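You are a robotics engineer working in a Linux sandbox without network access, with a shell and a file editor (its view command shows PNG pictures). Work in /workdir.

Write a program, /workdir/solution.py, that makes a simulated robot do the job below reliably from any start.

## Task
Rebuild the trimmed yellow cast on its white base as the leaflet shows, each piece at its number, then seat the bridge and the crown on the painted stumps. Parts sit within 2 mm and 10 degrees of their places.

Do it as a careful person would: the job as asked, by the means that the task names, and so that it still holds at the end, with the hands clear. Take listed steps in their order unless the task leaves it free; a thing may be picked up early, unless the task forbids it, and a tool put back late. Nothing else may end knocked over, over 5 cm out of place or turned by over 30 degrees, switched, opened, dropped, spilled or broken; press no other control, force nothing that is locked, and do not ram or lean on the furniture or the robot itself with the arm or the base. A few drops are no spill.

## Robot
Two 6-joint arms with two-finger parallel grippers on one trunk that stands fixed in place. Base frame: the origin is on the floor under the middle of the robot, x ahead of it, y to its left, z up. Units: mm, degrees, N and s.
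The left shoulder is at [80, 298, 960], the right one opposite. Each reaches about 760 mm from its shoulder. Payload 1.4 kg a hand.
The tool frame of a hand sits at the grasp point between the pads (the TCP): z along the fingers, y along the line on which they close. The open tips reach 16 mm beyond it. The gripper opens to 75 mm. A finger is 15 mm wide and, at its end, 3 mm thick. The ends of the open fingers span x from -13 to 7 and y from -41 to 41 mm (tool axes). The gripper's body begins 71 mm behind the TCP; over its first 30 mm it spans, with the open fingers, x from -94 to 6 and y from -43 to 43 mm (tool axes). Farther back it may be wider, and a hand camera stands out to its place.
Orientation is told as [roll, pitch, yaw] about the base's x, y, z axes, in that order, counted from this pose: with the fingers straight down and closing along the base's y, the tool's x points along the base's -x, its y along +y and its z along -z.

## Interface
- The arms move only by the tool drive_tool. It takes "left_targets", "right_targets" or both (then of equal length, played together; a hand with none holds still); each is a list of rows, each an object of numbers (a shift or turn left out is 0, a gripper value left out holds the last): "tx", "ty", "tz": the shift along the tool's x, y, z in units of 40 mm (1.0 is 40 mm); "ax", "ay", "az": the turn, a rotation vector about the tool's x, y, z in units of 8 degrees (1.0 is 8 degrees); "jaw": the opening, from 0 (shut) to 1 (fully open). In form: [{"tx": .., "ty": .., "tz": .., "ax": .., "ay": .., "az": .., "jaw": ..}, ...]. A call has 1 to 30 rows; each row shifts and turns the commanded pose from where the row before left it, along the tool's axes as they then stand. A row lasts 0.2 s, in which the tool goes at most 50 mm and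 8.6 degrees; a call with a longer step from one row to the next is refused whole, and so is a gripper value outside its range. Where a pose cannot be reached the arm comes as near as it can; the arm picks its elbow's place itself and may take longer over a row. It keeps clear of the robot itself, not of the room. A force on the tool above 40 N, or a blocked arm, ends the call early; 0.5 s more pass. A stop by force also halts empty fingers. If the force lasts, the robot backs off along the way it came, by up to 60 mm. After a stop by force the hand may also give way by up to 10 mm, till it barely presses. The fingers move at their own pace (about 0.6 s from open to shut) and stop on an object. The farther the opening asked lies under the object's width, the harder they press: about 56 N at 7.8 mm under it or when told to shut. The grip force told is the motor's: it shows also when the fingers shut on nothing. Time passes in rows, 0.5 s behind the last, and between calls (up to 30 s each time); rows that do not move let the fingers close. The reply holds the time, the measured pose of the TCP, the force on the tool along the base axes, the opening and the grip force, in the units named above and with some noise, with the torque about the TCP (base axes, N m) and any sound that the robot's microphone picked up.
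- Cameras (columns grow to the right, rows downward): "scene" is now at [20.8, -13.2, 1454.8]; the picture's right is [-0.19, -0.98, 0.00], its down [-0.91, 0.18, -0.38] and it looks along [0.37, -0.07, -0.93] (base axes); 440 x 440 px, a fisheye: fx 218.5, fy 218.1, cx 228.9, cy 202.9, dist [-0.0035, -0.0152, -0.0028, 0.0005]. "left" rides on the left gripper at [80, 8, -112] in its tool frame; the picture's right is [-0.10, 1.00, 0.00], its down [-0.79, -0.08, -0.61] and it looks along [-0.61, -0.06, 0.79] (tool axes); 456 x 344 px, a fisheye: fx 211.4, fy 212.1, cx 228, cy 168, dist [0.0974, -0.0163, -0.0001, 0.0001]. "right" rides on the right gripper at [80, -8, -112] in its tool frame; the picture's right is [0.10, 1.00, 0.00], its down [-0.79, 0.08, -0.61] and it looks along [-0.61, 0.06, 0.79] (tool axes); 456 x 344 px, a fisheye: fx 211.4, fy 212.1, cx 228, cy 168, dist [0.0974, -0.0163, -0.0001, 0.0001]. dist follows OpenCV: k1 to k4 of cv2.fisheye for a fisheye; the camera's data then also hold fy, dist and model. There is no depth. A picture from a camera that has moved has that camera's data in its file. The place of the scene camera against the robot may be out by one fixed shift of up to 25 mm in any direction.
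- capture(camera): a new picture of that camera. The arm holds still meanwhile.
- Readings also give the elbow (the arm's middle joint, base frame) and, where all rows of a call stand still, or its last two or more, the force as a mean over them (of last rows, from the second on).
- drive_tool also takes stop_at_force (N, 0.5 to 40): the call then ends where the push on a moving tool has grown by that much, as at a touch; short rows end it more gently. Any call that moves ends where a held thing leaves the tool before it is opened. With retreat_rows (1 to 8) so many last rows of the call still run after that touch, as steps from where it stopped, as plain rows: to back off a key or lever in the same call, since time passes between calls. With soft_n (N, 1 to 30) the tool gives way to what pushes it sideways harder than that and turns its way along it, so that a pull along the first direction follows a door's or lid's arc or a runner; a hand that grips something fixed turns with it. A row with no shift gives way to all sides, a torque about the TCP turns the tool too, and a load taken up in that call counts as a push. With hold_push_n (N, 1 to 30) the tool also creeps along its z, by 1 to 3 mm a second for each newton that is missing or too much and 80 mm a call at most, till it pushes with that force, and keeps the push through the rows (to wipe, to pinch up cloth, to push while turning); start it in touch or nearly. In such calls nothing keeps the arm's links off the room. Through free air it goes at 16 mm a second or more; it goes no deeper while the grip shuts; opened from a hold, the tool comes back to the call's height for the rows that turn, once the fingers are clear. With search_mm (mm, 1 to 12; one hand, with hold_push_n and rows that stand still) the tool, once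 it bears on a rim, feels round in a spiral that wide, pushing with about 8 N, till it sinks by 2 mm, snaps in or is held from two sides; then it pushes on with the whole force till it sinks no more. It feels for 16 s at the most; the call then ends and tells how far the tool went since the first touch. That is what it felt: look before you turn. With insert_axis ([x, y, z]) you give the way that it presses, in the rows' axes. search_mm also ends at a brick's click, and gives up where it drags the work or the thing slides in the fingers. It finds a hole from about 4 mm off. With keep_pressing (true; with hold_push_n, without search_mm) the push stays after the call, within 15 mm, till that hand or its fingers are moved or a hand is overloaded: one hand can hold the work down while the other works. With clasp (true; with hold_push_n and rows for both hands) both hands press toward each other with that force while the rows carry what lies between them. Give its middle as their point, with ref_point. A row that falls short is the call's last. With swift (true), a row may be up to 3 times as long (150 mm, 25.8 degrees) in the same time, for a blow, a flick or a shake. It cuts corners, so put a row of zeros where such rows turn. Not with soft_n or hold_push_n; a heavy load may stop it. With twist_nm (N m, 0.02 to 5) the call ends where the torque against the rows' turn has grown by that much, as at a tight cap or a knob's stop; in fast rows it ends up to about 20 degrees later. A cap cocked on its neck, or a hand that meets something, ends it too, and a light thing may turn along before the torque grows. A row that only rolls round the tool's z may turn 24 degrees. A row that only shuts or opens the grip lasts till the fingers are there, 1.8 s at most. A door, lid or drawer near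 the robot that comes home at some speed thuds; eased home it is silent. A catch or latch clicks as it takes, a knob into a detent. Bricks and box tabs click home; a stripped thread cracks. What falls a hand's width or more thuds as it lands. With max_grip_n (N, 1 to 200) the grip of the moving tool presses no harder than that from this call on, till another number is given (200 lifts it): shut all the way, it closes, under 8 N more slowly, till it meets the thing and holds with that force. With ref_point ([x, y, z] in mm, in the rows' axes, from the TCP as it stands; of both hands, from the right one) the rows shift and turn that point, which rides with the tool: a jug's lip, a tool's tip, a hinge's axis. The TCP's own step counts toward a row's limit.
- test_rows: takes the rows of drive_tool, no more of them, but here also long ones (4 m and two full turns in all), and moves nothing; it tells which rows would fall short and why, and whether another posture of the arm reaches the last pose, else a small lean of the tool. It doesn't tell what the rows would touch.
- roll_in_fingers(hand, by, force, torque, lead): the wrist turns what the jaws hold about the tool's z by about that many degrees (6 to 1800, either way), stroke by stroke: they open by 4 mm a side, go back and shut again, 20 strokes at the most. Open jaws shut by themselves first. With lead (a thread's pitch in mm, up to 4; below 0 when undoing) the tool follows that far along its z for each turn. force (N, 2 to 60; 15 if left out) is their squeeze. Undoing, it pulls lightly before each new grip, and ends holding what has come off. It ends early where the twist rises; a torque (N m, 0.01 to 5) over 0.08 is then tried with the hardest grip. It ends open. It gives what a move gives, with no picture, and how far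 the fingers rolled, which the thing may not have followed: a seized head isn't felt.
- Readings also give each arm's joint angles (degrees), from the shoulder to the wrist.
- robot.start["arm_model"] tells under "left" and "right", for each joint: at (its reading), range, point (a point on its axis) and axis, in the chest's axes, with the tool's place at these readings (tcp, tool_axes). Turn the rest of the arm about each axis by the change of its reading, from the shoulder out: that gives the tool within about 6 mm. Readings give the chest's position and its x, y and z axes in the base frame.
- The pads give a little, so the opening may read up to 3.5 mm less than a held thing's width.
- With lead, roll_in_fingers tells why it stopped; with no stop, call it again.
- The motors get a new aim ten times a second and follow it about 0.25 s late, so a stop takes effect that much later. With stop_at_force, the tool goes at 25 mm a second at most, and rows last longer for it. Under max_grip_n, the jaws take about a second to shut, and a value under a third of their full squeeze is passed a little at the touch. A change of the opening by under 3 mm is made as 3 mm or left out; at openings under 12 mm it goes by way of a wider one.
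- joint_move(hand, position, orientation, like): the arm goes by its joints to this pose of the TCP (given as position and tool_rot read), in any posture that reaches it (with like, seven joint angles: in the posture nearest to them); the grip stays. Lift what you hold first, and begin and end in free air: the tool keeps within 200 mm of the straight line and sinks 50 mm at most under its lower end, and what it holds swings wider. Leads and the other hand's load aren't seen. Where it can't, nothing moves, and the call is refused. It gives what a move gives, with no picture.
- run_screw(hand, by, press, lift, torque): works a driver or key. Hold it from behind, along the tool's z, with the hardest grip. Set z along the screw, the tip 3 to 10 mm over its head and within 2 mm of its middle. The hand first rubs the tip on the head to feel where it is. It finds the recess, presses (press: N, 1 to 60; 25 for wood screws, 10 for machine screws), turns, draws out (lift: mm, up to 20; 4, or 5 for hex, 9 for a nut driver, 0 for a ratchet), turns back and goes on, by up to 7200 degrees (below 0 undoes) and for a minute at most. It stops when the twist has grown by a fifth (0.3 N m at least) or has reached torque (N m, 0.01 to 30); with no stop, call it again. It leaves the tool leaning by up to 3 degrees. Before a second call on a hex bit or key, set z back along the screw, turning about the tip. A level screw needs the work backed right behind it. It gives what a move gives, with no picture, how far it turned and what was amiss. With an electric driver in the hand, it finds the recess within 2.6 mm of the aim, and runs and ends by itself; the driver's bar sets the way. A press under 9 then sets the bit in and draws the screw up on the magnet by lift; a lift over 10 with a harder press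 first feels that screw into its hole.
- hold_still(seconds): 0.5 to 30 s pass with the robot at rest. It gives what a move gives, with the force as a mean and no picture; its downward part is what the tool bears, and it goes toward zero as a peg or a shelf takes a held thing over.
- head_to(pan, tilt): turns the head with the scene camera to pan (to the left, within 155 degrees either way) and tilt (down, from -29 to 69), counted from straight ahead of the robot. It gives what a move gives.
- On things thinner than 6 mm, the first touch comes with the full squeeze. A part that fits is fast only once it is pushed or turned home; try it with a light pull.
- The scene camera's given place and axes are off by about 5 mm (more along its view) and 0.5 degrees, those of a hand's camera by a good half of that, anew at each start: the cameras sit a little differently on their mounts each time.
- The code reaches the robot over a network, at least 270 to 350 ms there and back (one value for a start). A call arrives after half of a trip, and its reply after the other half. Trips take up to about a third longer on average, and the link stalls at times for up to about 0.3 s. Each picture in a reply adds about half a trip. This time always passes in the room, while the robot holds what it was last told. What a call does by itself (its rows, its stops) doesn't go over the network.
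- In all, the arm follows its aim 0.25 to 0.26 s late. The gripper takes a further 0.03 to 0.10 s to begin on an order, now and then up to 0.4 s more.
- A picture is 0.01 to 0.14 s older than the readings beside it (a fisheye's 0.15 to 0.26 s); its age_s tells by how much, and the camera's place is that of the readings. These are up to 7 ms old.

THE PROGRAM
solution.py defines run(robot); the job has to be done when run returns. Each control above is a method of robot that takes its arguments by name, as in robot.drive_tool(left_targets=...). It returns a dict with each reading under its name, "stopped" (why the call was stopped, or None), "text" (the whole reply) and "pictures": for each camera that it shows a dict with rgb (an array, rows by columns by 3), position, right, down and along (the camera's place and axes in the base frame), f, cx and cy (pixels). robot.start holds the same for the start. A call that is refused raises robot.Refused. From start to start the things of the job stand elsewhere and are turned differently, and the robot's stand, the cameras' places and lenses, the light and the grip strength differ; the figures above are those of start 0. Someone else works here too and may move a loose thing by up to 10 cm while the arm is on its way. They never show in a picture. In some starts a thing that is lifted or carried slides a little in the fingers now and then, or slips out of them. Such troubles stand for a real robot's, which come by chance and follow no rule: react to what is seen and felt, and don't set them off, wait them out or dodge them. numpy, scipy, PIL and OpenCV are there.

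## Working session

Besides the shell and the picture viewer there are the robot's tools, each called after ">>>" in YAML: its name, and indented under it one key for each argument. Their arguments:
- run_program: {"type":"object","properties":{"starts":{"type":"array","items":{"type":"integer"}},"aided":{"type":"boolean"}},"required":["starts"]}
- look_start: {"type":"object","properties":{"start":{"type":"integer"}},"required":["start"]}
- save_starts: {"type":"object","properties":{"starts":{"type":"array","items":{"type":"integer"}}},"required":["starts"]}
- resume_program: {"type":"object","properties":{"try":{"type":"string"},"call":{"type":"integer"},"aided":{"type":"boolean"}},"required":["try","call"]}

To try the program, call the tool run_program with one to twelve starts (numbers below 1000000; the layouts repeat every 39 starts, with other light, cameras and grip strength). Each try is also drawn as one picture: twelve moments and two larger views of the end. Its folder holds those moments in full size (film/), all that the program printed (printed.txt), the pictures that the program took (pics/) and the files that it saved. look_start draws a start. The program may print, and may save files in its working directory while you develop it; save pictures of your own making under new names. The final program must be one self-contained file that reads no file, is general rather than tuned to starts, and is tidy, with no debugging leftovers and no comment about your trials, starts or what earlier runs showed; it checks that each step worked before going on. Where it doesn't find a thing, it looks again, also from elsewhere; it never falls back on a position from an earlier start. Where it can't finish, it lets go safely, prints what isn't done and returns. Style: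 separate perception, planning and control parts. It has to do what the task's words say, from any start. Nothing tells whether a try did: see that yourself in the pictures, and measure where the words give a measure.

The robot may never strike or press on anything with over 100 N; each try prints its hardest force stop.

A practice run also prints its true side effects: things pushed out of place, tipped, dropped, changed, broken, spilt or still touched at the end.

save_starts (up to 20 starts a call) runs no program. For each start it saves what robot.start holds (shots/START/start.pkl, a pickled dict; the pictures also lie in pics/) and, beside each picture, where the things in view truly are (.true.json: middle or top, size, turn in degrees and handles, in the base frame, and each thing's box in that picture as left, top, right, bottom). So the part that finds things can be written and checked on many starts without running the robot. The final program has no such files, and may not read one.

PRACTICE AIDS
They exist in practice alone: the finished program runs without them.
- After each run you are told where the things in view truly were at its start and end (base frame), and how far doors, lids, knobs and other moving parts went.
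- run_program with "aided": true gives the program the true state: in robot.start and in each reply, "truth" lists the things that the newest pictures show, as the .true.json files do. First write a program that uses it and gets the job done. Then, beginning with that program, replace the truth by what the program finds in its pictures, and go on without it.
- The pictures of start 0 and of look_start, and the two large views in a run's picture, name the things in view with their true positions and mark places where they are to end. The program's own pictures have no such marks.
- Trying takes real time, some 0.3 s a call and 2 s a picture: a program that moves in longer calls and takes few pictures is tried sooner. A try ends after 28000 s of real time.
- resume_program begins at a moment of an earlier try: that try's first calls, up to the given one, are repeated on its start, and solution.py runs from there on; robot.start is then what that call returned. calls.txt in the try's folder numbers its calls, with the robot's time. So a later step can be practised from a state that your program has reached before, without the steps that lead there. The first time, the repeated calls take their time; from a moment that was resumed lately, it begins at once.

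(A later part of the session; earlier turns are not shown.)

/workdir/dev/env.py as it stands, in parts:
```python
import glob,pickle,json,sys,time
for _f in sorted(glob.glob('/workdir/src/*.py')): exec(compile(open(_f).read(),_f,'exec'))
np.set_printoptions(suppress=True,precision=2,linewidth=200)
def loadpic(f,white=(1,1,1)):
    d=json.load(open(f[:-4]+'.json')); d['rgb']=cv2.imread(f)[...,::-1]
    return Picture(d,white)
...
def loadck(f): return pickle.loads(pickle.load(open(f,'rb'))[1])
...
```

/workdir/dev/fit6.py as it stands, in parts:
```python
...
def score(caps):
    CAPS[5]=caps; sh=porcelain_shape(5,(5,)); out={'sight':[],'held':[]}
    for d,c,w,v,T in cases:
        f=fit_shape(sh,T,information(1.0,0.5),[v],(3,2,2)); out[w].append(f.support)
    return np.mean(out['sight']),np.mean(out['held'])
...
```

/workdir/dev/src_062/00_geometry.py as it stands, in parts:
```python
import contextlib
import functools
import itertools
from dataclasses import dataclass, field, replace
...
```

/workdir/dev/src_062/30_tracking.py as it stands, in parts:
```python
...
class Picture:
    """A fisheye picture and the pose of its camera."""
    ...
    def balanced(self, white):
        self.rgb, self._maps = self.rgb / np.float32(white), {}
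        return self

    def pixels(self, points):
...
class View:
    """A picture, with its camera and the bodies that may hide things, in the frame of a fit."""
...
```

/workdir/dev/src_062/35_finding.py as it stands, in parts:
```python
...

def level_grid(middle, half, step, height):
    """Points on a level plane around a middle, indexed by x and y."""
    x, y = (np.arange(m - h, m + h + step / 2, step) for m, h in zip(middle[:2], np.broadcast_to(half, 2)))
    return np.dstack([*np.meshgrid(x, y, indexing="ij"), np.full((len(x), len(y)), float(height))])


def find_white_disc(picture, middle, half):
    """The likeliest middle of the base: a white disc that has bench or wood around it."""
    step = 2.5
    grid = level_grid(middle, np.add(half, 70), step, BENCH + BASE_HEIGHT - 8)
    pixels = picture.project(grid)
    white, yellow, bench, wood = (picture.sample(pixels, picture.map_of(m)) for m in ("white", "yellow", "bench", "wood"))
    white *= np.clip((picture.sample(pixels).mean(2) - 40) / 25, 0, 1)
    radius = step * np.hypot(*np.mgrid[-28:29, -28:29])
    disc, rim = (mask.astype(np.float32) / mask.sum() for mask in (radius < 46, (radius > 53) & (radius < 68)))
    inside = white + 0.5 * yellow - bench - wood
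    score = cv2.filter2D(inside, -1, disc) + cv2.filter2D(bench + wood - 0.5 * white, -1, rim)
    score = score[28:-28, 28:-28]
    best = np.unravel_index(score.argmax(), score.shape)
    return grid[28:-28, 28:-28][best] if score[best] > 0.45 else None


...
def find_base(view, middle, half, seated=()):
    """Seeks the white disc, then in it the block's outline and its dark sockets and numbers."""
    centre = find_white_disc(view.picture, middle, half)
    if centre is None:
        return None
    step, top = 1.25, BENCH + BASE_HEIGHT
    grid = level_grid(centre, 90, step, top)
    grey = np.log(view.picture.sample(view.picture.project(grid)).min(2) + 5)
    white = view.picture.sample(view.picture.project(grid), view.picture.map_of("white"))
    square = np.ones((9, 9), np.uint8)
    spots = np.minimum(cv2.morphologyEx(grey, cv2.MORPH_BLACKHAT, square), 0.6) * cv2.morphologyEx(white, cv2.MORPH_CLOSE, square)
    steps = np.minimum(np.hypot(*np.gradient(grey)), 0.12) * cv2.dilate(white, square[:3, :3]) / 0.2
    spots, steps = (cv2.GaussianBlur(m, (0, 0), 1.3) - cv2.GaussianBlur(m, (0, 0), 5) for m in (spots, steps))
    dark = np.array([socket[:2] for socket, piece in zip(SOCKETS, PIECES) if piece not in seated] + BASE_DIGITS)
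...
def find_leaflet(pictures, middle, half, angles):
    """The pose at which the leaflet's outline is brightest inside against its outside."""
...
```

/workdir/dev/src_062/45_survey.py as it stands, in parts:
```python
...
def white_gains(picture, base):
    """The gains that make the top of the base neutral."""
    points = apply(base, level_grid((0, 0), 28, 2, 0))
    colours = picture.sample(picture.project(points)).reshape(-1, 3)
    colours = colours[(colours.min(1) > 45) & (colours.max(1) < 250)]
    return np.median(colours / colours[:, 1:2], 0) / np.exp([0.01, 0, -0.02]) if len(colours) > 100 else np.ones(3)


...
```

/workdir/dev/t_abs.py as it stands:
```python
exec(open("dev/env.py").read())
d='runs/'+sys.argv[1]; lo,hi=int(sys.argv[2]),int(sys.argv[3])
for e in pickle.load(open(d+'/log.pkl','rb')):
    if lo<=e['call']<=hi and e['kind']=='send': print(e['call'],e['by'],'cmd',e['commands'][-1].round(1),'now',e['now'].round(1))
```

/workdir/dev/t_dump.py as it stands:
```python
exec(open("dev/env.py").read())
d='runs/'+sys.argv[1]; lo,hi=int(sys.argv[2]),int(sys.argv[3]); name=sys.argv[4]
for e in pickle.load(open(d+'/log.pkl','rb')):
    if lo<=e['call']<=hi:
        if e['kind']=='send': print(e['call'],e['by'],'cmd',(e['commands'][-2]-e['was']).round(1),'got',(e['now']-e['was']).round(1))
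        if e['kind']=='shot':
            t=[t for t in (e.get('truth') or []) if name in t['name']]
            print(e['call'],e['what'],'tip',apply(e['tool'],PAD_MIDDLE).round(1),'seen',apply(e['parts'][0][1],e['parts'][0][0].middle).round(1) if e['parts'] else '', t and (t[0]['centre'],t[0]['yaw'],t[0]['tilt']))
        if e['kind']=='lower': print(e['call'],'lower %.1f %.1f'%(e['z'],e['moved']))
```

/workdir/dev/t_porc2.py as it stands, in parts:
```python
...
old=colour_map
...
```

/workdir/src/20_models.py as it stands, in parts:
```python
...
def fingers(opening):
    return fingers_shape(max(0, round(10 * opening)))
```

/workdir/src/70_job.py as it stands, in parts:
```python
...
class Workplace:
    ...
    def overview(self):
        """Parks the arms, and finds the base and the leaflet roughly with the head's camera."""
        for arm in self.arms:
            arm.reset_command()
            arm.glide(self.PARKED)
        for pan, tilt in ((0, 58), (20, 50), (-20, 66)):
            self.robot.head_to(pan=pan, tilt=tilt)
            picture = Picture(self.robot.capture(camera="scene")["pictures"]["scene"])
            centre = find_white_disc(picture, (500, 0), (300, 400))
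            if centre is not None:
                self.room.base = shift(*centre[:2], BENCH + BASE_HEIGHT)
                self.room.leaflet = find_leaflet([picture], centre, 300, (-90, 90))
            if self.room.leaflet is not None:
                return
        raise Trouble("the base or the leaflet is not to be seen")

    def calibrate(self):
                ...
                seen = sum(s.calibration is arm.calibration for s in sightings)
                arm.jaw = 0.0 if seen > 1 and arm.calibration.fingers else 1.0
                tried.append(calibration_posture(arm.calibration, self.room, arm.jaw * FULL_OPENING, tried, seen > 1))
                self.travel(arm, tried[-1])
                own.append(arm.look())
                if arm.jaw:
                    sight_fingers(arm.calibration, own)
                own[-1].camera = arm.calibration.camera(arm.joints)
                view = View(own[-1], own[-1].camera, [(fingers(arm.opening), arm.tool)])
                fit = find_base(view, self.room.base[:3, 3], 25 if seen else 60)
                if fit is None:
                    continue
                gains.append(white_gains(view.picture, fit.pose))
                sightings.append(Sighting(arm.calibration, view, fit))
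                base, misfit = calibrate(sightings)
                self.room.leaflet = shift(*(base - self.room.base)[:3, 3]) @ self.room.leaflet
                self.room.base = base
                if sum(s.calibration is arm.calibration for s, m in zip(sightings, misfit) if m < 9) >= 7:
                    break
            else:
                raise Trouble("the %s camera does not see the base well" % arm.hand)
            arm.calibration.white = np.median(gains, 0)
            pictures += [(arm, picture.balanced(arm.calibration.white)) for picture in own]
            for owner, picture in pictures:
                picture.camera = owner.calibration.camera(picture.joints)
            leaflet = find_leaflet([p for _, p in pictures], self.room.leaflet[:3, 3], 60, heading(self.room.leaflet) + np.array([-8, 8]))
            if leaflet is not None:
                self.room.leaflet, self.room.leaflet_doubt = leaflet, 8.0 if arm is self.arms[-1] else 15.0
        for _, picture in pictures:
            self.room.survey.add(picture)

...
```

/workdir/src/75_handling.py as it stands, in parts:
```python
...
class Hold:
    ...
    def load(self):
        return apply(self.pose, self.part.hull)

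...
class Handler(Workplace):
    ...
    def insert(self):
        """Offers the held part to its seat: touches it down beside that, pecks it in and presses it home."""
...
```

```bash
cd /workdir && head -30 src/00_geometry.py && cat > /tmp/e3.py <<'E'
import sys,glob; sys.path.insert(0,'dev'); from ed import *
def anysub(old,new):
    for f in sorted(glob.glob('src/*.py')):
        if old in open(f).read():
            sub(f[4:-3],old,new); return
    print('NOT FOUND',old[:40])
anysub('''        self.rgb, self._maps = self.rgb / np.float32(white), {}
        return self
''','''        other = copy.copy(self)
        other.rgb, other._maps = self.rgb / np.float32(white), {}
        return other
''')
anysub('import contextlib\n','import contextlib\nimport copy\n')
sub('35_finding','''    """The likeliest middle of the base: a white disc that has bench or wood around it."""''',
'''    """The likeliest middle of the base, a white disc that has bench or wood around it, and how plainly that shows."""''')
sub('35_finding','''    return grid[28:-28, 28:-28][best] if score[best] > 0.45 else None
''','''    return grid[28:-28, 28:-28][best], score[best]


def neutral(picture, middle, half):
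    """The picture without the warm or cold cast of its camera, which is told by how plainly the base shows."""
    options = [picture.balanced(np.exp([warmth, 0, -warmth])) for warmth in np.arange(-0.18, 0.25, 0.06)]
    return max(options, key=lambda option: find_white_disc(option, middle, half)[1])
''')
sub('35_finding','''    centre = find_white_disc(view.picture, middle, half)
    if centre is None:
        return None
''','''    centre, plainness = find_white_disc(view.picture, middle, half)
    if plainness < PLAIN_DISC:
        return None
''')
sub('35_finding','''def level_grid(''','''PLAIN_DISC = 0.45


def level_grid(''')
sub('70_job','''            picture = Picture(self.robot.capture(camera="scene")["pictures"]["scene"])
            centre = find_white_disc(picture, (500, 0), (300, 400))
            if centre is not None:
''','''            picture = neutral(Picture(self.robot.capture(camera="scene")["pictures"]["scene"]), *bench)
            centre, plainness = find_white_disc(picture, *bench)
            if plainness >= PLAIN_DISC:
''')
sub('70_job','''        for pan, tilt in ((0, 58), (20, 50), (-20, 66)):
''','''        bench = (500, 0), (300, 400)
        for pan, tilt in ((0, 58), (20, 50), (-20, 66)):
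''')
sub('70_job','''                view = View(own[-1], own[-1].camera, [(fingers(arm.opening), arm.tool)])
                fit = find_base(view, self.room.base[:3, 3], 25 if seen else 60)
                if fit is None:
                    continue
                gains.append(white_gains(view.picture, fit.pose))
''','''                near = self.room.base[:3, 3], 25 if seen else 60
                picture = own[-1].balanced(np.median(gains, 0)) if gains else neutral(own[-1], *near)
                view = View(picture, picture.camera, [(fingers(arm.opening), arm.tool)])
                fit = find_base(view, *near)
                if fit is None:
                    continue
                gains.append(white_gains(own[-1], fit.pose))
''')
sub('70_job','''            arm.calibration.white = np.median(gains, 0)
            pictures += [(arm, picture.balanced(arm.calibration.white)) for picture in own]
''','''            arm.calibration.white *= np.median(gains, 0)
            pictures += [(arm, picture.balanced(np.median(gains, 0))) for picture in own]
''')
E
python /tmp/e3.py; grep -n "find_white_disc\|\.balanced(" src/*.py | cut -c1-160; grep -n "def materials\|def map_of\|\"black\"" src/30_tracking.py | cut -c1-200
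cat > dev/t_cast2.py <<'E'
exec(open("dev/env.py").read())
import os
for d in sorted(glob.glob('runs/058_*')+glob.glob('runs/061_*')+glob.glob('runs/063_*')):
    if os.path.exists(d+'/ck_0.pkl'): B=loadck(d+'/ck_0.pkl')[0].room.base; b=B[:3,3]
    else: b=np.array([389,74,794.])
    line=d[5:]; f=sorted(glob.glob(d+'/pics/*_scene.png'))[1]; bench=(500,0),(300,400)
    p=loadpic(f); c,s=find_white_disc(p,*bench); line+=' raw %.2f d%2.0f'%(s,np.linalg.norm((c-b)[:2]))
    for g in ((0,0),(0.14,-0.17),(-0.12,0.1),(0.06,0.04),(-0.05,-0.07)):
        p=loadpic(f,np.exp([-g[0],0,-g[1]])); q=neutral(p,*bench); c,s=find_white_disc(q,*bench)
        lf=find_leaflet([q],c,300,(-90,90)) if g==(0,0) or g[0]>0.1 else 0
        line+=' | w%5.2f %.2f d%2.0f %s'%(np.log(p.rgb[200,200,0]/q.rgb[200,200,0]),s,np.linalg.norm((c-b)[:2]),'NOLEAF' if lf is None else '')
    print(line,flush=True)
E
time python dev/t_cast2.py
```

```text
import contextlib
import functools
import itertools
from dataclasses import dataclass, field, replace

import cv2
import numpy as np
from scipy import ndimage
from scipy.optimize import least_squares
from scipy.spatial import ConvexHull, KDTree
from scipy.spatial.transform import Rotation


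class Trouble(Exception):
    """A step that did not work."""


class Hopeless(Trouble):
    """A step that is not worth another try."""


class NoGrip(Trouble):
    """No grip is within reach and clear of the room."""


class Stuck(Trouble):
    """A part does not go into its seat the way it is held."""


class Blocked(Trouble):
src/35_finding.py:16:def find_white_disc(picture, middle, half):
src/35_finding.py:34:    options = [picture.balanced(np.exp([warmth, 0, -warmth])) for warmth in np.arange(-0.18, 0.25, 0.06)]
src/35_finding.py:35:    return max(options, key=lambda option: find_white_disc(option, middle, half)[1])
src/35_finding.py:60:    centre, plainness = find_white_disc(view.picture, middle, half)
src/70_job.py:57:            centre, plainness = find_white_disc(picture, *bench)
src/70_job.py:80:                picture = own[-1].balanced(np.median(gains, 0)) if gains else neutral(own[-1], *near)
src/70_job.py:95:            pictures += [(arm, picture.balanced(np.median(gains, 0))) for picture in own]
87:    def map_of(self, material):
058_start78 raw 1.72 d12 | w 0.00 1.72 d12  | w 0.18 1.60 d12  | w-0.12 1.71 d12  | w 0.00 1.15 d 9  | w 0.00 1.15 d12 
058_start79 raw 1.22 d 9 | w 0.06 1.31 d 9  | w 0.18 1.48 d 9  | w-0.06 1.41 d 7  | w 0.00 0.83 d291  | w 0.00 1.06 d 9 
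058_start81 raw 1.48 d23 | w 0.00 1.48 d23  | w 0.18 1.50 d21  | w-0.12 1.48 d23  | w 0.00 0.96 d40  | w 0.00 1.11 d21 
058_start85 raw 1.49 d22 | w 0.00 1.49 d22  | w 0.18 1.52 d25  | w-0.12 1.43 d22  | w 0.06 1.12 d22  | w 0.00 0.85 d27 
058_start86 raw 1.67 d14 | w 0.00 1.67 d14  | w 0.12 1.65 d16  | w-0.12 1.71 d16  | w 0.00 1.00 d12  | w 0.00 1.36 d14 
058_start90 raw 1.55 d 7 | w 0.00 1.55 d 7  | w 0.18 1.53 d 7  | w-0.12 1.50 d 7  | w 0.06 1.26 d 6  | w 0.00 0.89 d 9 
058_start91 raw 1.28 d13 | w 0.06 1.43 d 9  | w 0.18 1.48 d11  | w-0.06 1.48 d 9  | w 0.06 0.97 d13  | w 0.00 0.88 d 9 
058_start93 raw 1.37 d10 | w 0.06 1.54 d10  | w 0.18 1.57 d10  | w-0.06 1.55 d10  | w 0.06 1.18 d10  | w 0.00 0.81 d14 
061_start80 raw 1.65 d13 | w 0.00 1.65 d13  | w 0.18 1.68 d15  | w-0.12 1.68 d13  | w 0.00 0.87 d12  | w 0.00 1.44 d15 
061_start82 raw 1.57 d13 | w 0.06 1.61 d13  | w 0.18 1.70 d13  | w-0.06 1.64 d13  | w 0.06 1.28 d15  | w 0.00 1.03 d13 
061_start83 raw 1.43 d14 | w 0.06 1.64 d14  | w 0.18 1.66 d14  | w-0.06 1.68 d14  | w 0.06 1.11 d14  | w 0.00 1.11 d11 
061_start84 raw 1.71 d 1 | w 0.00 1.71 d 1  | w 0.18 1.61 d 1  | w-0.12 1.69 d 1  | w 0.00 1.15 d 4  | w 0.00 1.13 d 1 
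061_start87 raw 0.74 d20 | w 0.06 1.43 d20  | w 0.24 1.53 d17  | w 0.00 1.44 d17  | w 0.12 1.09 d20  | w 0.06 0.89 d18 
061_start88 raw 1.59 d10 | w 0.00 1.59 d10  | w 0.18 1.58 d11  | w-0.12 1.56 d10  | w 0.06 1.00 d10  | w 0.00 1.04 d11 
061_start89 raw 1.53 d 7 | w 0.00 1.53 d 7  | w 0.18 1.54 d 7  | w-0.12 1.58 d 7  | w 0.00 0.83 d252  | w 0.00 1.44 d 7 
061_start92 raw 1.36 d 9 | w 0.06 1.57 d 9  | w 0.18 1.63 d 9  | w-0.06 1.63 d 9  | w 0.06 1.03 d 8  | w 0.00 1.06 d 8 
063_start100 raw 1.50 d24 | w 0.00 1.50 d24  | w 0.18 1.64 d24  | w-0.06 1.56 d24  | w 0.06 1.11 d24  | w 0.00 1.11 d24 
063_start101 raw 1.53 d 6 | w 0.00 1.53 d 6  | w 0.12 1.65 d 6  | w-0.12 1.62 d 6  | w 0.00 0.90 d 6  | w-0.06 1.32 d 8 
063_start94 raw 1.52 d10 | w 0.00 1.52 d10  | w 0.18 1.43 d 8  | w-0.12 1.54 d10  | w 0.00 0.89 d315  | w 0.00 1.13 d 8 
063_start95 raw 1.54 d17 | w 0.00 1.54 d17  | w 0.12 1.65 d17  | w-0.12 1.64 d17  | w-0.06 0.87 d300  | w-0.06 1.42 d17 
063_start96 raw 1.74 d13 | w 0.00 1.74 d13  | w 0.12 1.59 d13  | w-0.12 1.72 d13  | w 0.00 1.26 d13  | w 0.00 1.05 d13 
063_start97 raw 1.63 d23 | w 0.00 1.63 d23  | w 0.12 1.68 d23  | w-0.12 1.68 d23  | w 0.00 1.04 d25  | w-0.06 1.23 d23 
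063_start98 raw 1.13 d21 | w 0.06 1.38 d22  | w 0.18 1.40 d22  | w-0.06 1.44 d22  | w 0.06 0.89 d265  | w 0.06 0.87 d21 
063_start99 raw 1.67 d14 | w 0.00 1.67 d14  | w 0.12 1.60 d14  | w-0.12 1.70 d14  | w 0.00 0.97 d11  | w 0.00 1.27 d14 
real	1m20.551s
user	1m20.539s
sys	0m2.518s
```

```bash
cd /workdir && cat > /tmp/e4.py <<'E'
import sys,glob; sys.path.insert(0,'dev'); from ed import *
sub('35_finding','''    """The picture without the warm or cold cast of its camera, which is told by how plainly the base shows."""
    options = [picture.balanced(np.exp([warmth, 0, -warmth])) for warmth in np.arange(-0.18, 0.25, 0.06)]
''','''    """The picture without the colour cast of its camera, which is told by how plainly the base shows."""
    casts = itertools.product(np.arange(-0.18, 0.25, 0.06), (-0.04, 0, 0.04))
    options = (picture.balanced(np.exp([tint + warmth, 0, tint - warmth])) for warmth, tint in casts)
''')
E
python /tmp/e4.py; cat > dev/t_cast3.py <<'E'
exec(open("dev/env.py").read())
import os
for d in ['runs/063_start98','runs/061_start88','runs/063_start95','runs/058_start79','runs/063_start94']:
    if os.path.exists(d+'/ck_0.pkl'): B=loadck(d+'/ck_0.pkl')[0].room.base; b=B[:3,3]
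    else: b=np.array([389,74,794.])
    f=sorted(glob.glob(d+'/pics/*_scene.png'))[1]; bench=(500,0),(300,400); line=d
    for g in ((0,0),(0.06,0.04),(-0.05,-0.07)):
        p=loadpic(f,np.exp([-g[0],0,-g[1]])); t=time.time(); q=neutral(p,*bench); c,s=find_white_disc(q,*bench)
        line+=' | %s %.2f d%2.0f %.1fs'%(np.log(p.rgb[200,200]/q.rgb[200,200]).round(2),s,np.linalg.norm((c-b)[:2]),time.time()-t)
    print(line)
    for h in ('left','right'):
        line=h
        for f in sorted(glob.glob(d+'/pics/*_%s.png'%h))[1:7]:
            p=loadpic(f); q=neutral(p,c,60); fit=find_base(View(q,q.camera),c,60)
            line+=' | %s %s'%(np.log(p.rgb[100,200]/q.rgb[100,200])[::2].round(2),fit and '%.2f %s'%(fit.support,np.log(white_gains(p,fit.pose))[::2].round(2)))
        print(line,flush=True)
E
time python dev/t_cast3.py | cut -c1-260
```

```text
runs/063_start98 | [ 0.06  0.   -0.06] 1.38 d22 1.4s | [ 0.1   0.   -0.02] 1.33 d22 1.4s | [ 0.02  0.   -0.1 ] 1.42 d20 1.4s
left | [0. 0.] 0.95 [-0.02 -0.04] | [0. 0.] 0.96 [-0.03 -0.03] | [ 0.02 -0.1 ] 0.99 [ 0.01 -0.06] | [ 0.02 -0.1 ] 0.98 [ 0.01 -0.06] | [ 0.02 -0.1 ] 0.96 [ 0.   -0.06] | [ 0.02 -0.1 ] 0.92 [-0.03 -0.04]
right | [ 0.12 -0.12] 0.97 [ 0.13 -0.14] | [ 0.12 -0.12] 0.96 [ 0.13 -0.14] | [ 0.12 -0.12] 0.99 [ 0.12 -0.11] | [ 0.18 -0.18] 0.95 [ 0.15 -0.15] | [ 0.12 -0.12] 0.93 [ 0.12 -0.11] | [ 0.12 -0.12] 0.94 [ 0.12 -0.12]
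runs/061_start88 | [0. 0. 0.] 1.59 d10 1.4s | [0.04 0.   0.04] 1.45 d10 1.5s | [-0.04  0.   -0.04] 1.56 d10 1.4s
left | [ 0.12 -0.12] 0.93 [ 0.06 -0.07] | [ 0.12 -0.12] 0.88 [ 0.08 -0.1 ] | [ 0.12 -0.12] 0.96 [ 0.09 -0.11] | [ 0.12 -0.12] 0.98 [ 0.08 -0.1 ] | [ 0.06 -0.06] 0.99 [ 0.1 -0.1] | [ 0.06 -0.06] 0.98 [ 0.1 -0.1]
right | [ 0.06 -0.06] 0.99 [ 0.04 -0.06] | [ 0.06 -0.06] 0.97 [ 0.04 -0.08] | [ 0.06 -0.06] 0.94 [ 0.05 -0.08] | [ 0.06 -0.06] 0.98 [ 0.03 -0.05] | [ 0.06 -0.06] 0.99 [ 0.03 -0.05] | [ 0.06 -0.06] 1.00 [ 0.05 -0.08]
runs/063_start95 | [-0.02  0.    0.1 ] 1.62 d17 1.3s | [0.04 0.   0.04] 1.46 d17 1.3s | [-0.04  0.   -0.04] 1.69 d17 1.4s
left | [-0.06  0.06] 0.98 [-0.05  0.04] | [-0.06  0.06] 0.98 [-0.05  0.03] | [-0.06  0.06] 0.99 [-0.05  0.04] | [-0.06  0.06] 0.99 [-0.05  0.04] | [-0.06  0.06] 1.00 [-0.06  0.05] | [-0.06  0.06] 1.00 [-0.06  0.05]
right | [-0.06  0.06] 0.99 [-0.05  0.04] | [-0.06  0.06] 0.94 [-0.06  0.03] | [-0.06  0.06] 0.99 [-0.06  0.04] | [-0.06  0.06] 0.99 [-0.08  0.04] | [-0.06  0.06] 0.99 [-0.05  0.03] | [-0.06  0.06] 0.99 [-0.07  0.04]
runs/058_start79 | [0.04 0.   0.04] 1.34 d 9 1.4s | [ 0.1   0.   -0.02] 1.29 d 9 1.5s | [ 0.02  0.   -0.1 ] 1.40 d 7 1.4s
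left | [-0.04 -0.04] 0.97 [-0.05 -0.  ] | [0. 0.] 0.98 [-0.05  0.01] | [-0.04 -0.04] 0.97 [-0.04 -0.  ] | [-0.04 -0.04] 0.98 [-0.04  0.  ] | [-0.06  0.06] 0.99 [-0.06  0.02] | [0. 0.] 0.99 [-0.05  0.01]
right | [0. 0.] 0.97 [-0.03 -0.  ] | [0. 0.] 0.95 [-0.01 -0.02] | [0. 0.] 0.97 [-0.   -0.02] | [0. 0.] 0.97 [-0.01 -0.01] | [0. 0.] 0.98 [-0.02 -0.01] | [0. 0.] 0.99 [-0.02 -0.  ]
runs/063_start94 | [0. 0. 0.] 1.52 d10 1.3s | [0.04 0.   0.04] 1.38 d10 1.3s | [-0.04  0.   -0.04] 1.56 d10 1.2s
left | [0. 0.] 0.95 [-0.   -0.02] | [0. 0.] 0.94 [-0.   -0.02] | [0. 0.] 0.97 [ 0.   -0.02] | [0. 0.] 0.96 [ 0.   -0.02] | [0. 0.] 0.99 [-0.01 -0.  ] | [0. 0.] 1.00 [-0.01 -0.  ]
right | [0.04 0.04] 0.97 [0.01 0.01] | [0.04 0.04] 0.94 [0.02 0.  ] | [0. 0.] 0.96 [ 0.03 -0.01] | [0. 0.] 0.99 [0.02 0.01] | [0. 0.] 0.99 [0.   0.02] | [0. 0.] 0.99 [ 0.03 -0.01]
real	1m21.321s
user	1m20.641s
sys	0m1.659s
```

```bash
cd /workdir && for s in 94 95 96 99 100 101 97; do echo == $s; grep -v "CK\|check\| in  " runs/063_start$s/say.txt | grep -v "pick.*tries [012] .*XXX" | cut -c1-110 | awk '{ if ($2=="pick") print $1,$2,$3,$4,$5,$6,$7,$8,$9,$10,$11; else print }' | tr '\n' ';' | cut -c1-1500; echo; done; grep -h " in  \| out  " runs/063_*/say.txt | awk '{n=0; for(i=1;i<=NF;i++){ if($i=="aim") break; if($i ~ /^\[/) n++}; printf "%s%d ", $2=="out"?"X":"", n}'; echo; grep -h "check" runs/063_*/say.txt | awk '{print $NF}' | sort -n | head -5 | tr '\n' ' '
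```

```text
== 94
111 [('mol', 1.4, 90, '')] 9;129 pick red die right tilt -30 off None tries 3;185 pick gap piece right tilt -23 off None tries 5;216;248 pick blue die right tilt 0 off -0.6 tries 1;258 put 0 [0. 0.] 1 [-0.2 0.9 2. -0. 0.2 0.3] -0.5;277 pick blue die right tilt -15 off -0.0 tries 0;322 pick short front piece right tilt 1 off 0.1 tries;367 pick long front piece right tilt -7 off -0.8 tries;408 pick green die right tilt -7 off 0.4 tries 0;447 pick molar piece right tilt -7 off 0.5 tries 1;457 put 90 [-1. -0.] 1 [1.3 1.6 -0.4 0.2 -0. -0.1] -0.2;476 pick molar piece right tilt -45 off 0.9 tries 0;486 put 0 [0. 0.] 1 [7.6 0.2 -0.5 0.2 -0.2 -1.] -0.4;492;522 pick molar piece right tilt -45 off -0.4 tries 0;533 put 0 [0. 0.] 1 [5. -0.3 -0.6 0.1 0.1 -0.4] 0.1;539;569 pick molar piece right tilt 37 off 0.4 tries 0;580 put 0 [0. 0.] 1 [3. -0. 0.9 0.2 -0. -0.2] -0.1;601 pick molar piece right tilt 0 off 0.0 tries 1;629 review red d -0.2 1.06;656 pick bridge right tilt -8 off 0.7 tries 3 [1.7;710 pick crown right tilt -30 off -0.2 tries 3 [-0.2;720 put 0 [0. 0.] 1 [3. 1.2 2.4 0.1 -0.3 -0.1] -0.4;745 pick crown right tilt -15 off 0.0 tries 0 [-0.4;773 review red d -0.1 1.03;776 review bridg -0.3 0.83;784 cpu 187 t 1788.8;

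== 95
106 [('mol', 1.4, 90, '')] 9;123 pick red die right tilt 0 off None tries 2;152;185 pick gap piece right tilt -30 off 4.3 tries 1;191 slid [2.7 -0.1 7.7 -0.7 0.8 0.1];196 put 90 [-0. 1.] 2 [-0.8 0. 2.1 0. 0. 0.1] 0.9;216 pick gap piece right tilt 37 off 0.6 tries 1;219 slid [3.1 0.2 -0.5 -0.9 0.4 2.3];227 put 0 [0. 0.] 2 [5. 0.3 5. 0.1 -0.3 -0.1] -0.3;233;270 pick gap piece right tilt -9 off 1.7 tries 3;280 put 90 [-0. 1.] 1 [-0.1 -0.1 3.1 0.1 -0.1 -0.4] -0.6;303 pick gap piece right tilt -45 off 2.5 tries 2;313 put 0 [0. 0.] 1 [9.8 0.1 0.6 0.1 -0.1 0.2] -0.2;319;350 pick gap piece right tilt -44 off 1.8 tries 0;363 put 0 [0. 0.] 4 [3.2 -1.7 2.8 -0.1 0.3 0.3] -0.2;383 pick gap piece right tilt 1 off 0.5 tries 1;426 pick blue die right tilt -1 off 0.8 tries 1;437 put 0 [0. 0.] 2 [-1.4 -0.8 1.1 -0.1 0.1 -0.3] 0.9;456 pick blue die right tilt 0 off 0.5 tries 0;502 pick short front piece left tilt 0 off 1.1 tries;542 pick long front piece right tilt 0 off 0.8 tries;581 pick green die right tilt -30 off 2.6 tries 1;624 pick molar piece right R tilt -28 off 1.3 tries;635 put 84 [-0.5 -0.8] 1 [-1.3 -0.2 -1.3 0.2 0.3 0.3] -0.1;673 pick molar piece right tilt -46 off 0.7 tries 2;683 put 0 [0. 0.] 1 [5.5 0.7 5.3 0.1 0.1 -0.5] -0.6;701 pick molar piece right tilt -7 off 1.0 tries 0;750 pick bridge right tilt 0 off 3.2 tries 2 [0.6;802 pick crown right tilt -15 off 0.7 tries 4 [1.6;844 cpu 177 t 1865.3;

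== 96
107 [('mol', 1.4, 90, '')] 9;121 pick red die left tilt 0 off -0.1 tries 1;158 pick gap piece left tilt 0 off 0.8 tries 0;197 pick blue die left tilt -8 off None tries 2;234 pick short front piece left tilt 0 off 1.0 tries;272 pick long front piece right tilt -15 off 0.5 tries;314 pick green die left tilt -1 off 3.3 tries 2;359 pick molar piece left tilt 0 off 2.4 tries 1;370 put 90 [-1. -0.] 2 [-0.7 0.7 2.2 0.1 0.1 -0.1] 0.7;394 pick molar piece left tilt -45 off 4.6 tries 1;405 put 0 [0. 0.] 2 [0.9 -1.6 10.4 0.1 0. -0.] 0.8;411;427 via ready;443 pick molar piece right tilt -45 off 2.5 tries 1;453 put 0 [0. 0.] 1 [4.5 3.1 -1.3 0.2 0.1 -0.5] 0.2;459;495 pick molar piece left tilt -45 off 0.4 tries 3;505 put 0 [0. 0.] 1 [3.9 -4.9 6.4 -0. 0.2 -1.1] 0.3;527 pick molar piece left tilt 0 off 2.4 tries 2;579 pick bridge left tilt 0 off 0.5 tries 1 [0.1;614 pick crown left tilt -22 off None tries 0 [-0.6;649 cpu 161 t 1410.7;

== 99
103 [] 9;117 pick red die right tilt -30 off None tries 2;127 put 0 [0. 0.] 1 [2.3 0.6 2.6 0. -0.3 -0.] -0.6;147 pick red die right tilt -1 off None tries 1;189 pick gap piece left tilt -22 off -1.0 tries 1;199 put 0 [0. 0.] 1 [-0.1 -1.2 0.6 -0. 0.1 -0.3] -0.5;222 pick gap piece right tilt 0 off 1.7 tries 2;259 pick blue die right tilt -15 off -0.4 tries 0;302 pick short front piece right tilt 1 off 1.8 tries;341 pick long front piece right tilt 1 off None tries;351 put 2 [0. -0.] 1 [-1.6 0.4 1.9 0. 0.2 0.3] -0.3;372 pick long front piece right tilt -7 off -0.0 tries;414 pick green die right tilt 22 off 1.0 tries 2;425 put 0 [0. 0.] 1 [-0.1 0.3 2.1 0.1 0.4 0.] -0.7;431;467 pick green die right tilt -44 off -0.7 tries 1;477 put 90 [-1. -0.1] 1 [-1.9 -0.3 1.9 -0. -0.4 0.1] -0.9;499 pick green die right tilt -44 off -0.2 tries 1;509 put 0 [0. 0.]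 1 [-0.5 0.6 4.8 0.3 0.2 0.3] -0.3;515;544 pick green die right tilt -45 off 0.9 tries 0;555 put 0 [0. 0.] 2 [4.9 -1.9 -1.1 -0.2 -0.1 0.2] 0.1;561;599 pick green die right tilt -44 off -0.3 tries 2;609 put 0 [0. 0.] 1 [1.1 -0.3 3.9 0.1 0. 0.4] 0.1;627 pick green die right tilt 0 off -0.4 tries 0;668 pick molar piece right tilt 0 off -0.4 tries 1;679 put 0 [0. 0.] 2 [-2.1 -0.4 -0. -0.1 0.4 -0.2] 0.5;698 pick molar piece right tilt 0 off 0.2 tries 0;753 pick bridge right tilt 0 off 2.1 tries 4 [-0.7;791 miss crown w 10.3 24.0 6.8 5.0;791;827 miss crown w 9.7 24.0 0.0 5.0;827;863 pick crown right tilt 7 off 0.9 tries 2 [0.7;899 review crown

== 100
111 [('mol', 1.4, 90, '')] 9;124 pick red die right tilt 7 off 1.3 tries 0;161 pick gap piece right tilt -8 off 2.6 tries 0;198 pick blue die right tilt -8 off 2.5 tries 0;209 put 0 [0. 0.] 2 [-1.2 -1.1 2.3 0. -0. -0.1] 0.9;230 pick blue die right tilt -7 off 2.4 tries 1;265 pick short front piece right tilt -23 off None tries;304 pick long front piece right tilt 0 off 0.6 tries;341 pick green die right tilt 0 off None tries 1;351 put 0 [0. 0.] 1 [0.4 0.1 1. -0.1 -0. -0.2] 0.3;372 pick green die right tilt -8 off 1.6 tries 1;415 pick molar piece right tilt -46 off -0.1 tries 1;425 put 0 [0. 0.] 1 [-0.6 -1.3 5.5 -0.2 0. -0.1] -0.6;444 pick molar piece right tilt -15 off 1.4 tries 0;498 pick bridge left tilt -23 off 0.2 tries 4 [-0.9;508 put 0 [0. 0.] 1 [-2.3 0.3 1.9 -0. 0.1 -0.1] 0.9;534 pick bridge right tilt -15 off 2.5 tries 2 [0.;575 pick crown right tilt -16 off 1.3 tries 2 [1.4;607 cpu 139 t 1300.9;

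== 101
117 [] 8;134 pick red die right tilt 1 off 1.1 tries 0;175 pick gap piece right tilt -31 off 1.6 tries 2;214 pick blue die right tilt -14 off 1.4 tries 1;263 pick short front piece right tilt -23 off 4.6 tries;304 pick long front piece right tilt 0 off None tries;349 pick green die right tilt -31 off 3.3 tries 2;359 put 0 [0. 0.] 1 [-0.1 0.5 1.1 0.1 -0.2 0.] 0.2;381 pick green die right tilt 0 off 1.9 tries 2;436 survey anew;506 pick molar piece right tilt 7 off 0.2 tries 1;517 put 90 [-1. -0.] 2 [-1.1 0.3 -0.3 0.1 0.1 -0.3] 0.3;536 pick molar piece right tilt -45 off 0.9 tries 0;547 put 0 [0. 0.] 2 [0. -0.9 6. -0.2 -0.2 0.6] 0.0;565 pick molar piece right tilt 0 off 0.6 tries 0;594 review blue  -0.4 1.11;626 pick bridge right tilt -1 off 3.5 tries 3 [-0.9;675 pick crown right tilt -23 off 1.1 tries 1 [0.3;686 put 0 [0. 0.] 2 [1.3 -0.9 2.3 -0.1 0.3 -0.1] -0.8;712 pick crown right tilt -15 off 1.0 tries 2 [-0.1;749 review blue  -0.3 1.11;761 cpu 177 t 1692.4;

== 97
112 [('mol', 1.3, 90, '')] 9;130 pick red die right tilt 0 off -0.2 tries 2;173 pick gap piece left tilt -23 off 0.5 tries 2;183 put 0 [0. 0.] 1 [-0.2 0.7 3.8 0.2 0.1 0.2] 0.9;204 pick gap piece right tilt 0 off 0.3 tries 1;242 pick blue die right tilt 0 off None tries 0;283 pick short front piece right tilt -15 off 2.6 tries;322 pick long front piece right tilt 0 off 0.9 tries;369 pick green die right tilt 0 off 0.1 tries 4;411 pick molar piece right tilt 0 off -0.4 tries 1;421 put 90 [-1. -0.] 1 [-1.2 -0.7 5.1 0. -0.1 0.] -0.3;441 pick molar piece right tilt -45 off 1.0 tries 1;451 put 0 [0. 0.] 1 [6.2 0.6 6. 0. -0.3 -0.1] -0.4;470 pick molar piece right tilt 0 off 1.6 tries 0;504 review molar -0.4 1.08;527 pick bridge right tilt 0 off 2.7 tries 4 [-1.3;569 pick crown right tilt 7 off 1.5 tries 1 [-0.4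;605 review molar -0.1 1.02;608 cpu 151 t 1389.2;

2 2 2 2 2 2 2 2 2 2 2 3 2 3 2 2 3 6 5 2 2 2 3 2 2 5 2 2 2 2 2 2 2 2 2 2 2 2 2 2 2 4 2 2 2 2 2 2 2 2 2 3 2 4 1 2 2 2 2 3 2 2 3 
0.72 1.02 1.06 1.06 1.08 
```

```bash
cd /workdir && tail -12 runs/063_start99/say.txt | cut -c1-200; python dev/t_dump.py 063_start99 775 865 crown | grep -v "glide\|nudge\|set_f" | cut -c1-160 | head -50; python dev/sv.py 063_start99 780 865 sight 15 40
```

```text
778 CK 8
791 miss crown w 10.3 24.0 6.8 5.0
791
827 miss crown w 9.7 24.0 0.0 5.0
827
863 pick crown right  tilt 7  off 0.9 tries 2 [0.7 0.1 -0.5] w 10.3 9.6 8.8 F 29.7 sc 1.15 sank [0.2 0.1 -0.1]
885 in  [-1.6 -2. 9.2] [-1.6 1.1 9.1] [1.8 -0.3 5.6] P[2. -0.2 5.7] P[2.9 -0.2 5.3] P[3.1 -0.1 1.9] aim [1.7 0.1 7.9] h -0.3 [0.2 -2.2 1.1]
892 check [0.4 0.5 -0.3 0.1] 1.35
892 CK 9
899 review crown 1.6 1.18
901 check [0.3 0.5 -0.6 -0.5] 1.26
902 cpu 186 t 1965.7
778 check tip [466.8 -93.8 856.9] seen [ 491.2 -147.3  811.6] []
781 sight tip [ 566.  -217.7  790.7] seen [ 564.7 -219.5  761.8] ([564.0, -219.0, 766.0], -49.0, 0)
783 sight tip [ 563.9 -218.3  777.5] seen [ 564.1 -218.5  760.6] ([564.0, -219.0, 766.0], -49.0, 0)
785 lower 4.2 -0.1
786 sight tip [ 564.3 -218.   764. ] seen [ 567.7 -221.5  770.1] ([564.0, -219.0, 766.0], -49.0, 0)
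788 sight tip [ 565.6 -221.4  769.5] seen [ 567.4 -220.   770.5] ([564.0, -219.0, 766.0], -49.0, 0)
790 sight tip [ 566.8 -219.3  773. ] seen [ 567.2 -220.3  770.7] ([564.0, -219.0, 766.0], -49.0, 0)
813 sight tip [ 570.8 -217.   784.5] seen [ 567.2 -217.7  764.2] ([565.0, -218.0, 766.0], -49.0, 0)
815 sight tip [ 568.8 -215.7  777.7] seen [ 567.9 -216.5  763. ] ([565.0, -218.0, 766.0], -49.0, 0)
817 lower 0.3 0.2
818 sight tip [ 572.1 -214.9  760. ] seen [ 570.9 -212.3  759.2] ([565.0, -218.0, 766.0], -49.0, 0)
820 sight tip [ 574.7 -209.5  766.7] seen [ 569.7 -213.4  759.9] ([565.0, -218.0, 766.0], -49.0, 0)
822 sight tip [ 571.9 -210.7  764.4] seen [ 570. -213.  760.] ([565.0, -218.0, 766.0], -49.0, 0)
824 sight tip [ 572.1 -210.6  764.5] seen [ 570.2 -212.5  759.4] ([565.0, -218.0, 766.0], -49.0, 0)
826 sight tip [ 572.6 -210.2  764. ] seen [ 570.3 -212.5  759.6] ([565.0, -218.0, 766.0], -49.0, 0)
850 sight tip [ 569.7 -230.9  793. ] seen [ 566.6 -231.8  760.3] ([566.0, -231.0, 766.0], -54.0, 0)
852 sight tip [ 565.9 -231.9  775.1] seen [ 566.3 -231.2  759.9] ([566.0, -231.0, 766.0], -54.0, 0)
854 lower 0.9 0.3
855 sight tip [ 566.5 -230.6  760.4] seen [ 568.7 -232.9  766.7] ([566.0, -231.0, 766.0], -54.0, 0)
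857 sight tip [ 566.6 -231.9  766.8] seen [ 568.7 -231.   766.3] ([566.0, -231.0, 766.0], -54.0, 0)
859 sight tip [ 568.1 -230.6  767. ] seen [ 567.9 -230.2  766.6] ([566.0, -231.0, 766.0], -54.0, 0)
861 sight tip [ 567.7 -229.6  768.7] seen [ 567.7 -230.7  766.7] ([566.0, -231.0, 766.0], -54.0, 0)
```

View /workdir/dev/a.png

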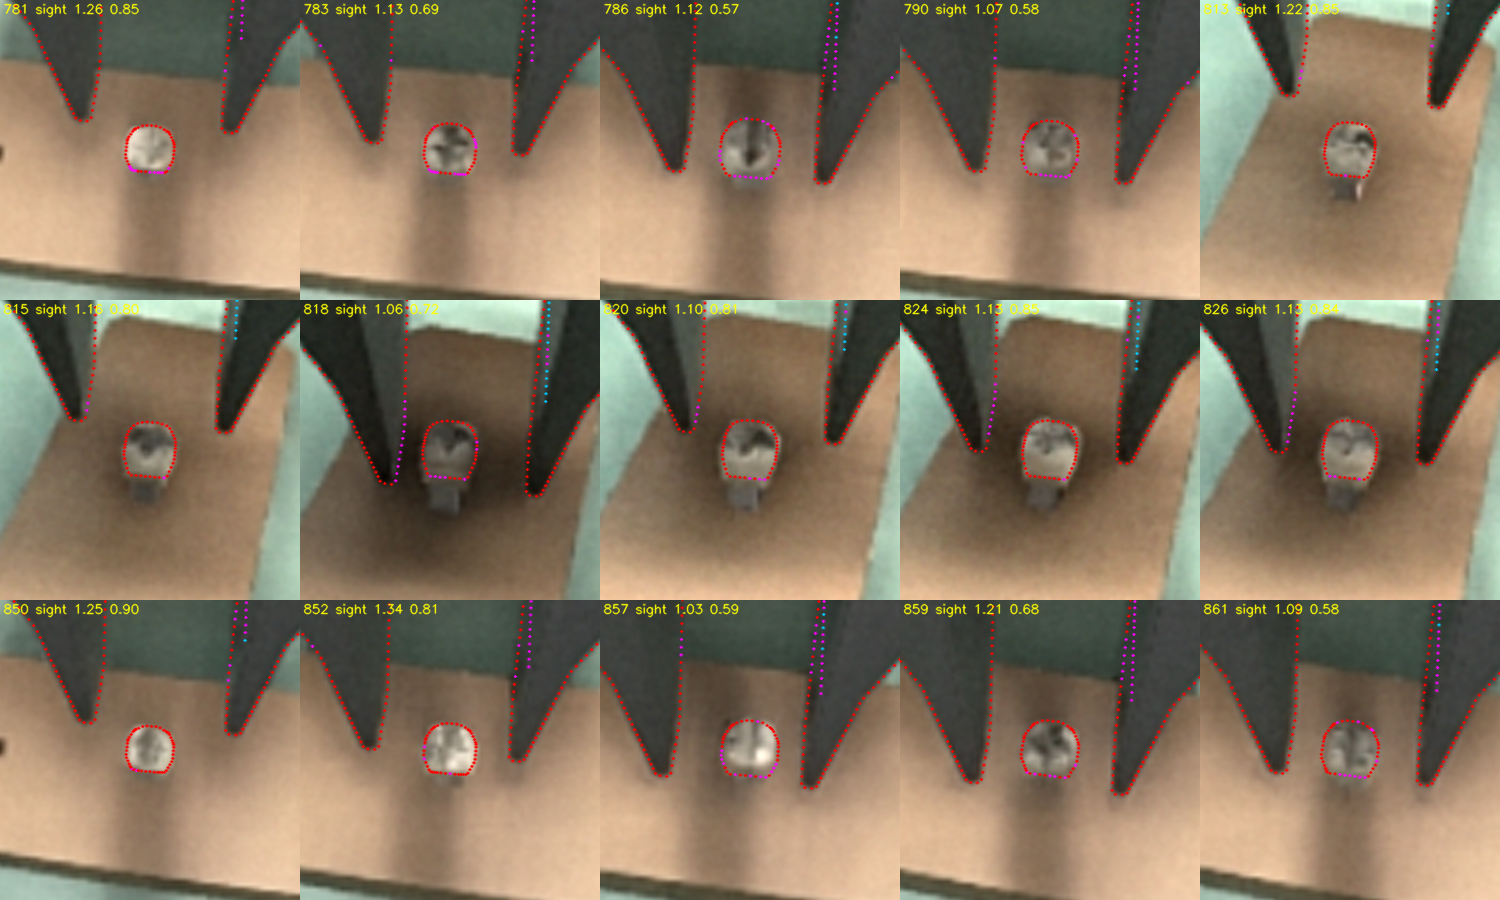

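```bash
cd /workdir && python dev/t_abs.py 063_start99 779 791 | cut -c1-200;  python dev/t_abs.py 063_start99 849 856 | cut -c1-200; python - <<'E'
exec(open("dev/env.py").read())
rows=[]
for run in sorted(glob.glob('runs/058_*')+glob.glob('runs/061_*')+glob.glob('runs/063_*')):
    L=pickle.load(open(run+'/log.pkl','rb')); last=None
    for e in L:
        if e['kind']=='send': last=e
        if e['kind']=='lower' and e['moved']<1.8 and last['commands'][-1][2]<38: print(run,e['call'],round(e['z'],1),last['commands'][-1].round(1),last['now'].round(1))
E
```

```text
779 glide cmd [  17.    53.5   68.8   53.5   99.7 -113.4] now [  17.2   53.7   68.3   53.9   99.4 -113.3]
782 glide cmd [  17.2   54.4   70.4   51.2   99.4 -113.3] now [  17.2   53.9   71.2   50.7   99.4 -113.3]
784 glide cmd [  17.3   55.8   72.2   47.7   99.4 -113.2] now [  17.3   55.1   72.3   48.3   99.4 -113.3]
785 glide cmd [  17.4   55.7   72.1   47.9   99.4 -113.2] now [  17.3   55.1   72.2   48.2   99.3 -113.3]
787 glide cmd [  16.5   54.8   70.6   50.    99.4 -113.8] now [  16.6   54.9   71.3   49.6   99.4 -113.9]
789 nudge cmd [  16.5   54.8   70.4   50.4   98.8 -113.9] now [  16.5   54.9   70.2   50.6   98.8 -113.9]
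791 set_fingers cmd [  16.5   54.8   70.4   50.4   98.8 -113.9] now [  16.6   54.8   70.3   50.5   99.2 -113.9]
851 glide cmd [  16.    54.3   71.1   50.    99.8 -112. ] now [  16.    54.    71.7   49.8   99.7 -112.1]
853 glide cmd [  16.1   55.8   72.4   47.3   99.8 -111.9] now [  16.    55.5   72.5   47.4   99.7 -112.2]
854 glide cmd [  16.1   56.    72.4   47.    99.7 -111.9] now [  16.1   55.5   72.5   47.2   99.7 -112.1]
856 glide cmd [  15.4   54.8   71.5   48.7   99.7 -112.4] now [  15.5   55.    71.9   48.6   99.7 -112.5]
```

>>> save_starts:
  starts: [117,118,119,120,121,122,123,124,125,126,127,128,129,130,131,132,133,134,135,136]

```text
shots/117: start.pkl, pics/000_scene.true.json, pics/000_right.true.json, pics/000_left.true.json
shots/118: start.pkl, pics/000_scene.true.json, pics/000_right.true.json, pics/000_left.true.json
shots/119: start.pkl, pics/000_scene.true.json, pics/000_right.true.json, pics/000_left.true.json
shots/120: start.pkl, pics/000_scene.true.json, pics/000_right.true.json, pics/000_left.true.json
shots/121: start.pkl, pics/000_scene.true.json, pics/000_right.true.json, pics/000_left.true.json
shots/122: start.pkl, pics/000_scene.true.json, pics/000_right.true.json, pics/000_left.true.json
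shots/123: start.pkl, pics/000_scene.true.json, pics/000_right.true.json, pics/000_left.true.json
shots/124: start.pkl, pics/000_scene.true.json, pics/000_right.true.json, pics/000_left.true.json
shots/125: start.pkl, pics/000_scene.true.json, pics/000_right.true.json, pics/000_left.true.json
shots/126: start.pkl, pics/000_scene.true.json, pics/000_right.true.json, pics/000_left.true.json
shots/127: start.pkl, pics/000_scene.true.json, pics/000_right.true.json, pics/000_left.true.json
shots/128: start.pkl, pics/000_scene.true.json, pics/000_right.true.json, pics/000_left.true.json
shots/129: start.pkl, pics/000_scene.true.json, pics/000_right.true.json, pics/000_left.true.json
shots/130: start.pkl, pics/000_scene.true.json, pics/000_right.true.json, pics/000_left.true.json
shots/131: start.pkl, pics/000_scene.true.json, pics/000_right.true.json, pics/000_left.true.json
shots/132: start.pkl, pics/000_scene.true.json, pics/000_right.true.json, pics/000_left.true.json
shots/133: start.pkl, pics/000_scene.true.json, pics/000_right.true.json, pics/000_left.true.json
shots/134: start.pkl, pics/000_scene.true.json, pics/000_right.true.json, pics/000_left.true.json
shots/135: start.pkl, pics/000_scene.true.json, pics/000_right.true.json, pics/000_left.true.json
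shots/136: start.pkl, pics/000_scene.true.json, pics/000_right.true.json, pics/000_left.true.json
```

>>> save_starts:
  starts: [137,138,139,140,141,142,143,144,145,156,157,158,159,160,161,162,163,164,165,166]

```text
shots/137: start.pkl, pics/000_scene.true.json, pics/000_right.true.json, pics/000_left.true.json
shots/138: start.pkl, pics/000_scene.true.json, pics/000_right.true.json, pics/000_left.true.json
shots/139: start.pkl, pics/000_scene.true.json, pics/000_right.true.json, pics/000_left.true.json
shots/140: start.pkl, pics/000_scene.true.json, pics/000_right.true.json, pics/000_left.true.json
shots/141: start.pkl, pics/000_scene.true.json, pics/000_right.true.json, pics/000_left.true.json
shots/142: start.pkl, pics/000_scene.true.json, pics/000_right.true.json, pics/000_left.true.json
shots/143: start.pkl, pics/000_scene.true.json, pics/000_right.true.json, pics/000_left.true.json
shots/144: start.pkl, pics/000_scene.true.json, pics/000_right.true.json, pics/000_left.true.json
shots/145: start.pkl, pics/000_scene.true.json, pics/000_right.true.json, pics/000_left.true.json
shots/156: start.pkl, pics/000_scene.true.json, pics/000_right.true.json, pics/000_left.true.json
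shots/157: start.pkl, pics/000_scene.true.json, pics/000_right.true.json, pics/000_left.true.json
shots/158: start.pkl, pics/000_scene.true.json, pics/000_right.true.json, pics/000_left.true.json
shots/159: start.pkl, pics/000_scene.true.json, pics/000_right.true.json, pics/000_left.true.json
shots/160: start.pkl, pics/000_scene.true.json, pics/000_right.true.json, pics/000_left.true.json
shots/161: start.pkl, pics/000_scene.true.json, pics/000_right.true.json, pics/000_left.true.json
shots/162: start.pkl, pics/000_scene.true.json, pics/000_right.true.json, pics/000_left.true.json
shots/163: start.pkl, pics/000_scene.true.json, pics/000_right.true.json, pics/000_left.true.json
shots/164: start.pkl, pics/000_scene.true.json, pics/000_right.true.json, pics/000_left.true.json
shots/165: start.pkl, pics/000_scene.true.json, pics/000_right.true.json, pics/000_left.true.json
shots/166: start.pkl, pics/000_scene.true.json, pics/000_right.true.json, pics/000_left.true.json
```

>>> save_starts:
  starts: [167,168,169,170,171,172,173,174,175,176,177,178,179,180,181,182,183,184,195,196]

```text
shots/167: start.pkl, pics/000_scene.true.json, pics/000_right.true.json, pics/000_left.true.json
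shots/168: start.pkl, pics/000_scene.true.json, pics/000_right.true.json, pics/000_left.true.json
shots/169: start.pkl, pics/000_scene.true.json, pics/000_right.true.json, pics/000_left.true.json
shots/170: start.pkl, pics/000_scene.true.json, pics/000_right.true.json, pics/000_left.true.json
shots/171: start.pkl, pics/000_scene.true.json, pics/000_right.true.json, pics/000_left.true.json
shots/172: start.pkl, pics/000_scene.true.json, pics/000_right.true.json, pics/000_left.true.json
shots/173: start.pkl, pics/000_scene.true.json, pics/000_right.true.json, pics/000_left.true.json
shots/174: start.pkl, pics/000_scene.true.json, pics/000_right.true.json, pics/000_left.true.json
shots/175: start.pkl, pics/000_scene.true.json, pics/000_right.true.json, pics/000_left.true.json
shots/176: start.pkl, pics/000_scene.true.json, pics/000_right.true.json, pics/000_left.true.json
shots/177: start.pkl, pics/000_scene.true.json, pics/000_right.true.json, pics/000_left.true.json
shots/178: start.pkl, pics/000_scene.true.json, pics/000_right.true.json, pics/000_left.true.json
shots/179: start.pkl, pics/000_scene.true.json, pics/000_right.true.json, pics/000_left.true.json
shots/180: start.pkl, pics/000_scene.true.json, pics/000_right.true.json, pics/000_left.true.json
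shots/181: start.pkl, pics/000_scene.true.json, pics/000_right.true.json, pics/000_left.true.json
shots/182: start.pkl, pics/000_scene.true.json, pics/000_right.true.json, pics/000_left.true.json
shots/183: start.pkl, pics/000_scene.true.json, pics/000_right.true.json, pics/000_left.true.json
shots/184: start.pkl, pics/000_scene.true.json, pics/000_right.true.json, pics/000_left.true.json
shots/195: start.pkl, pics/000_scene.true.json, pics/000_right.true.json, pics/000_left.true.json
shots/196: start.pkl, pics/000_scene.true.json, pics/000_right.true.json, pics/000_left.true.json
```

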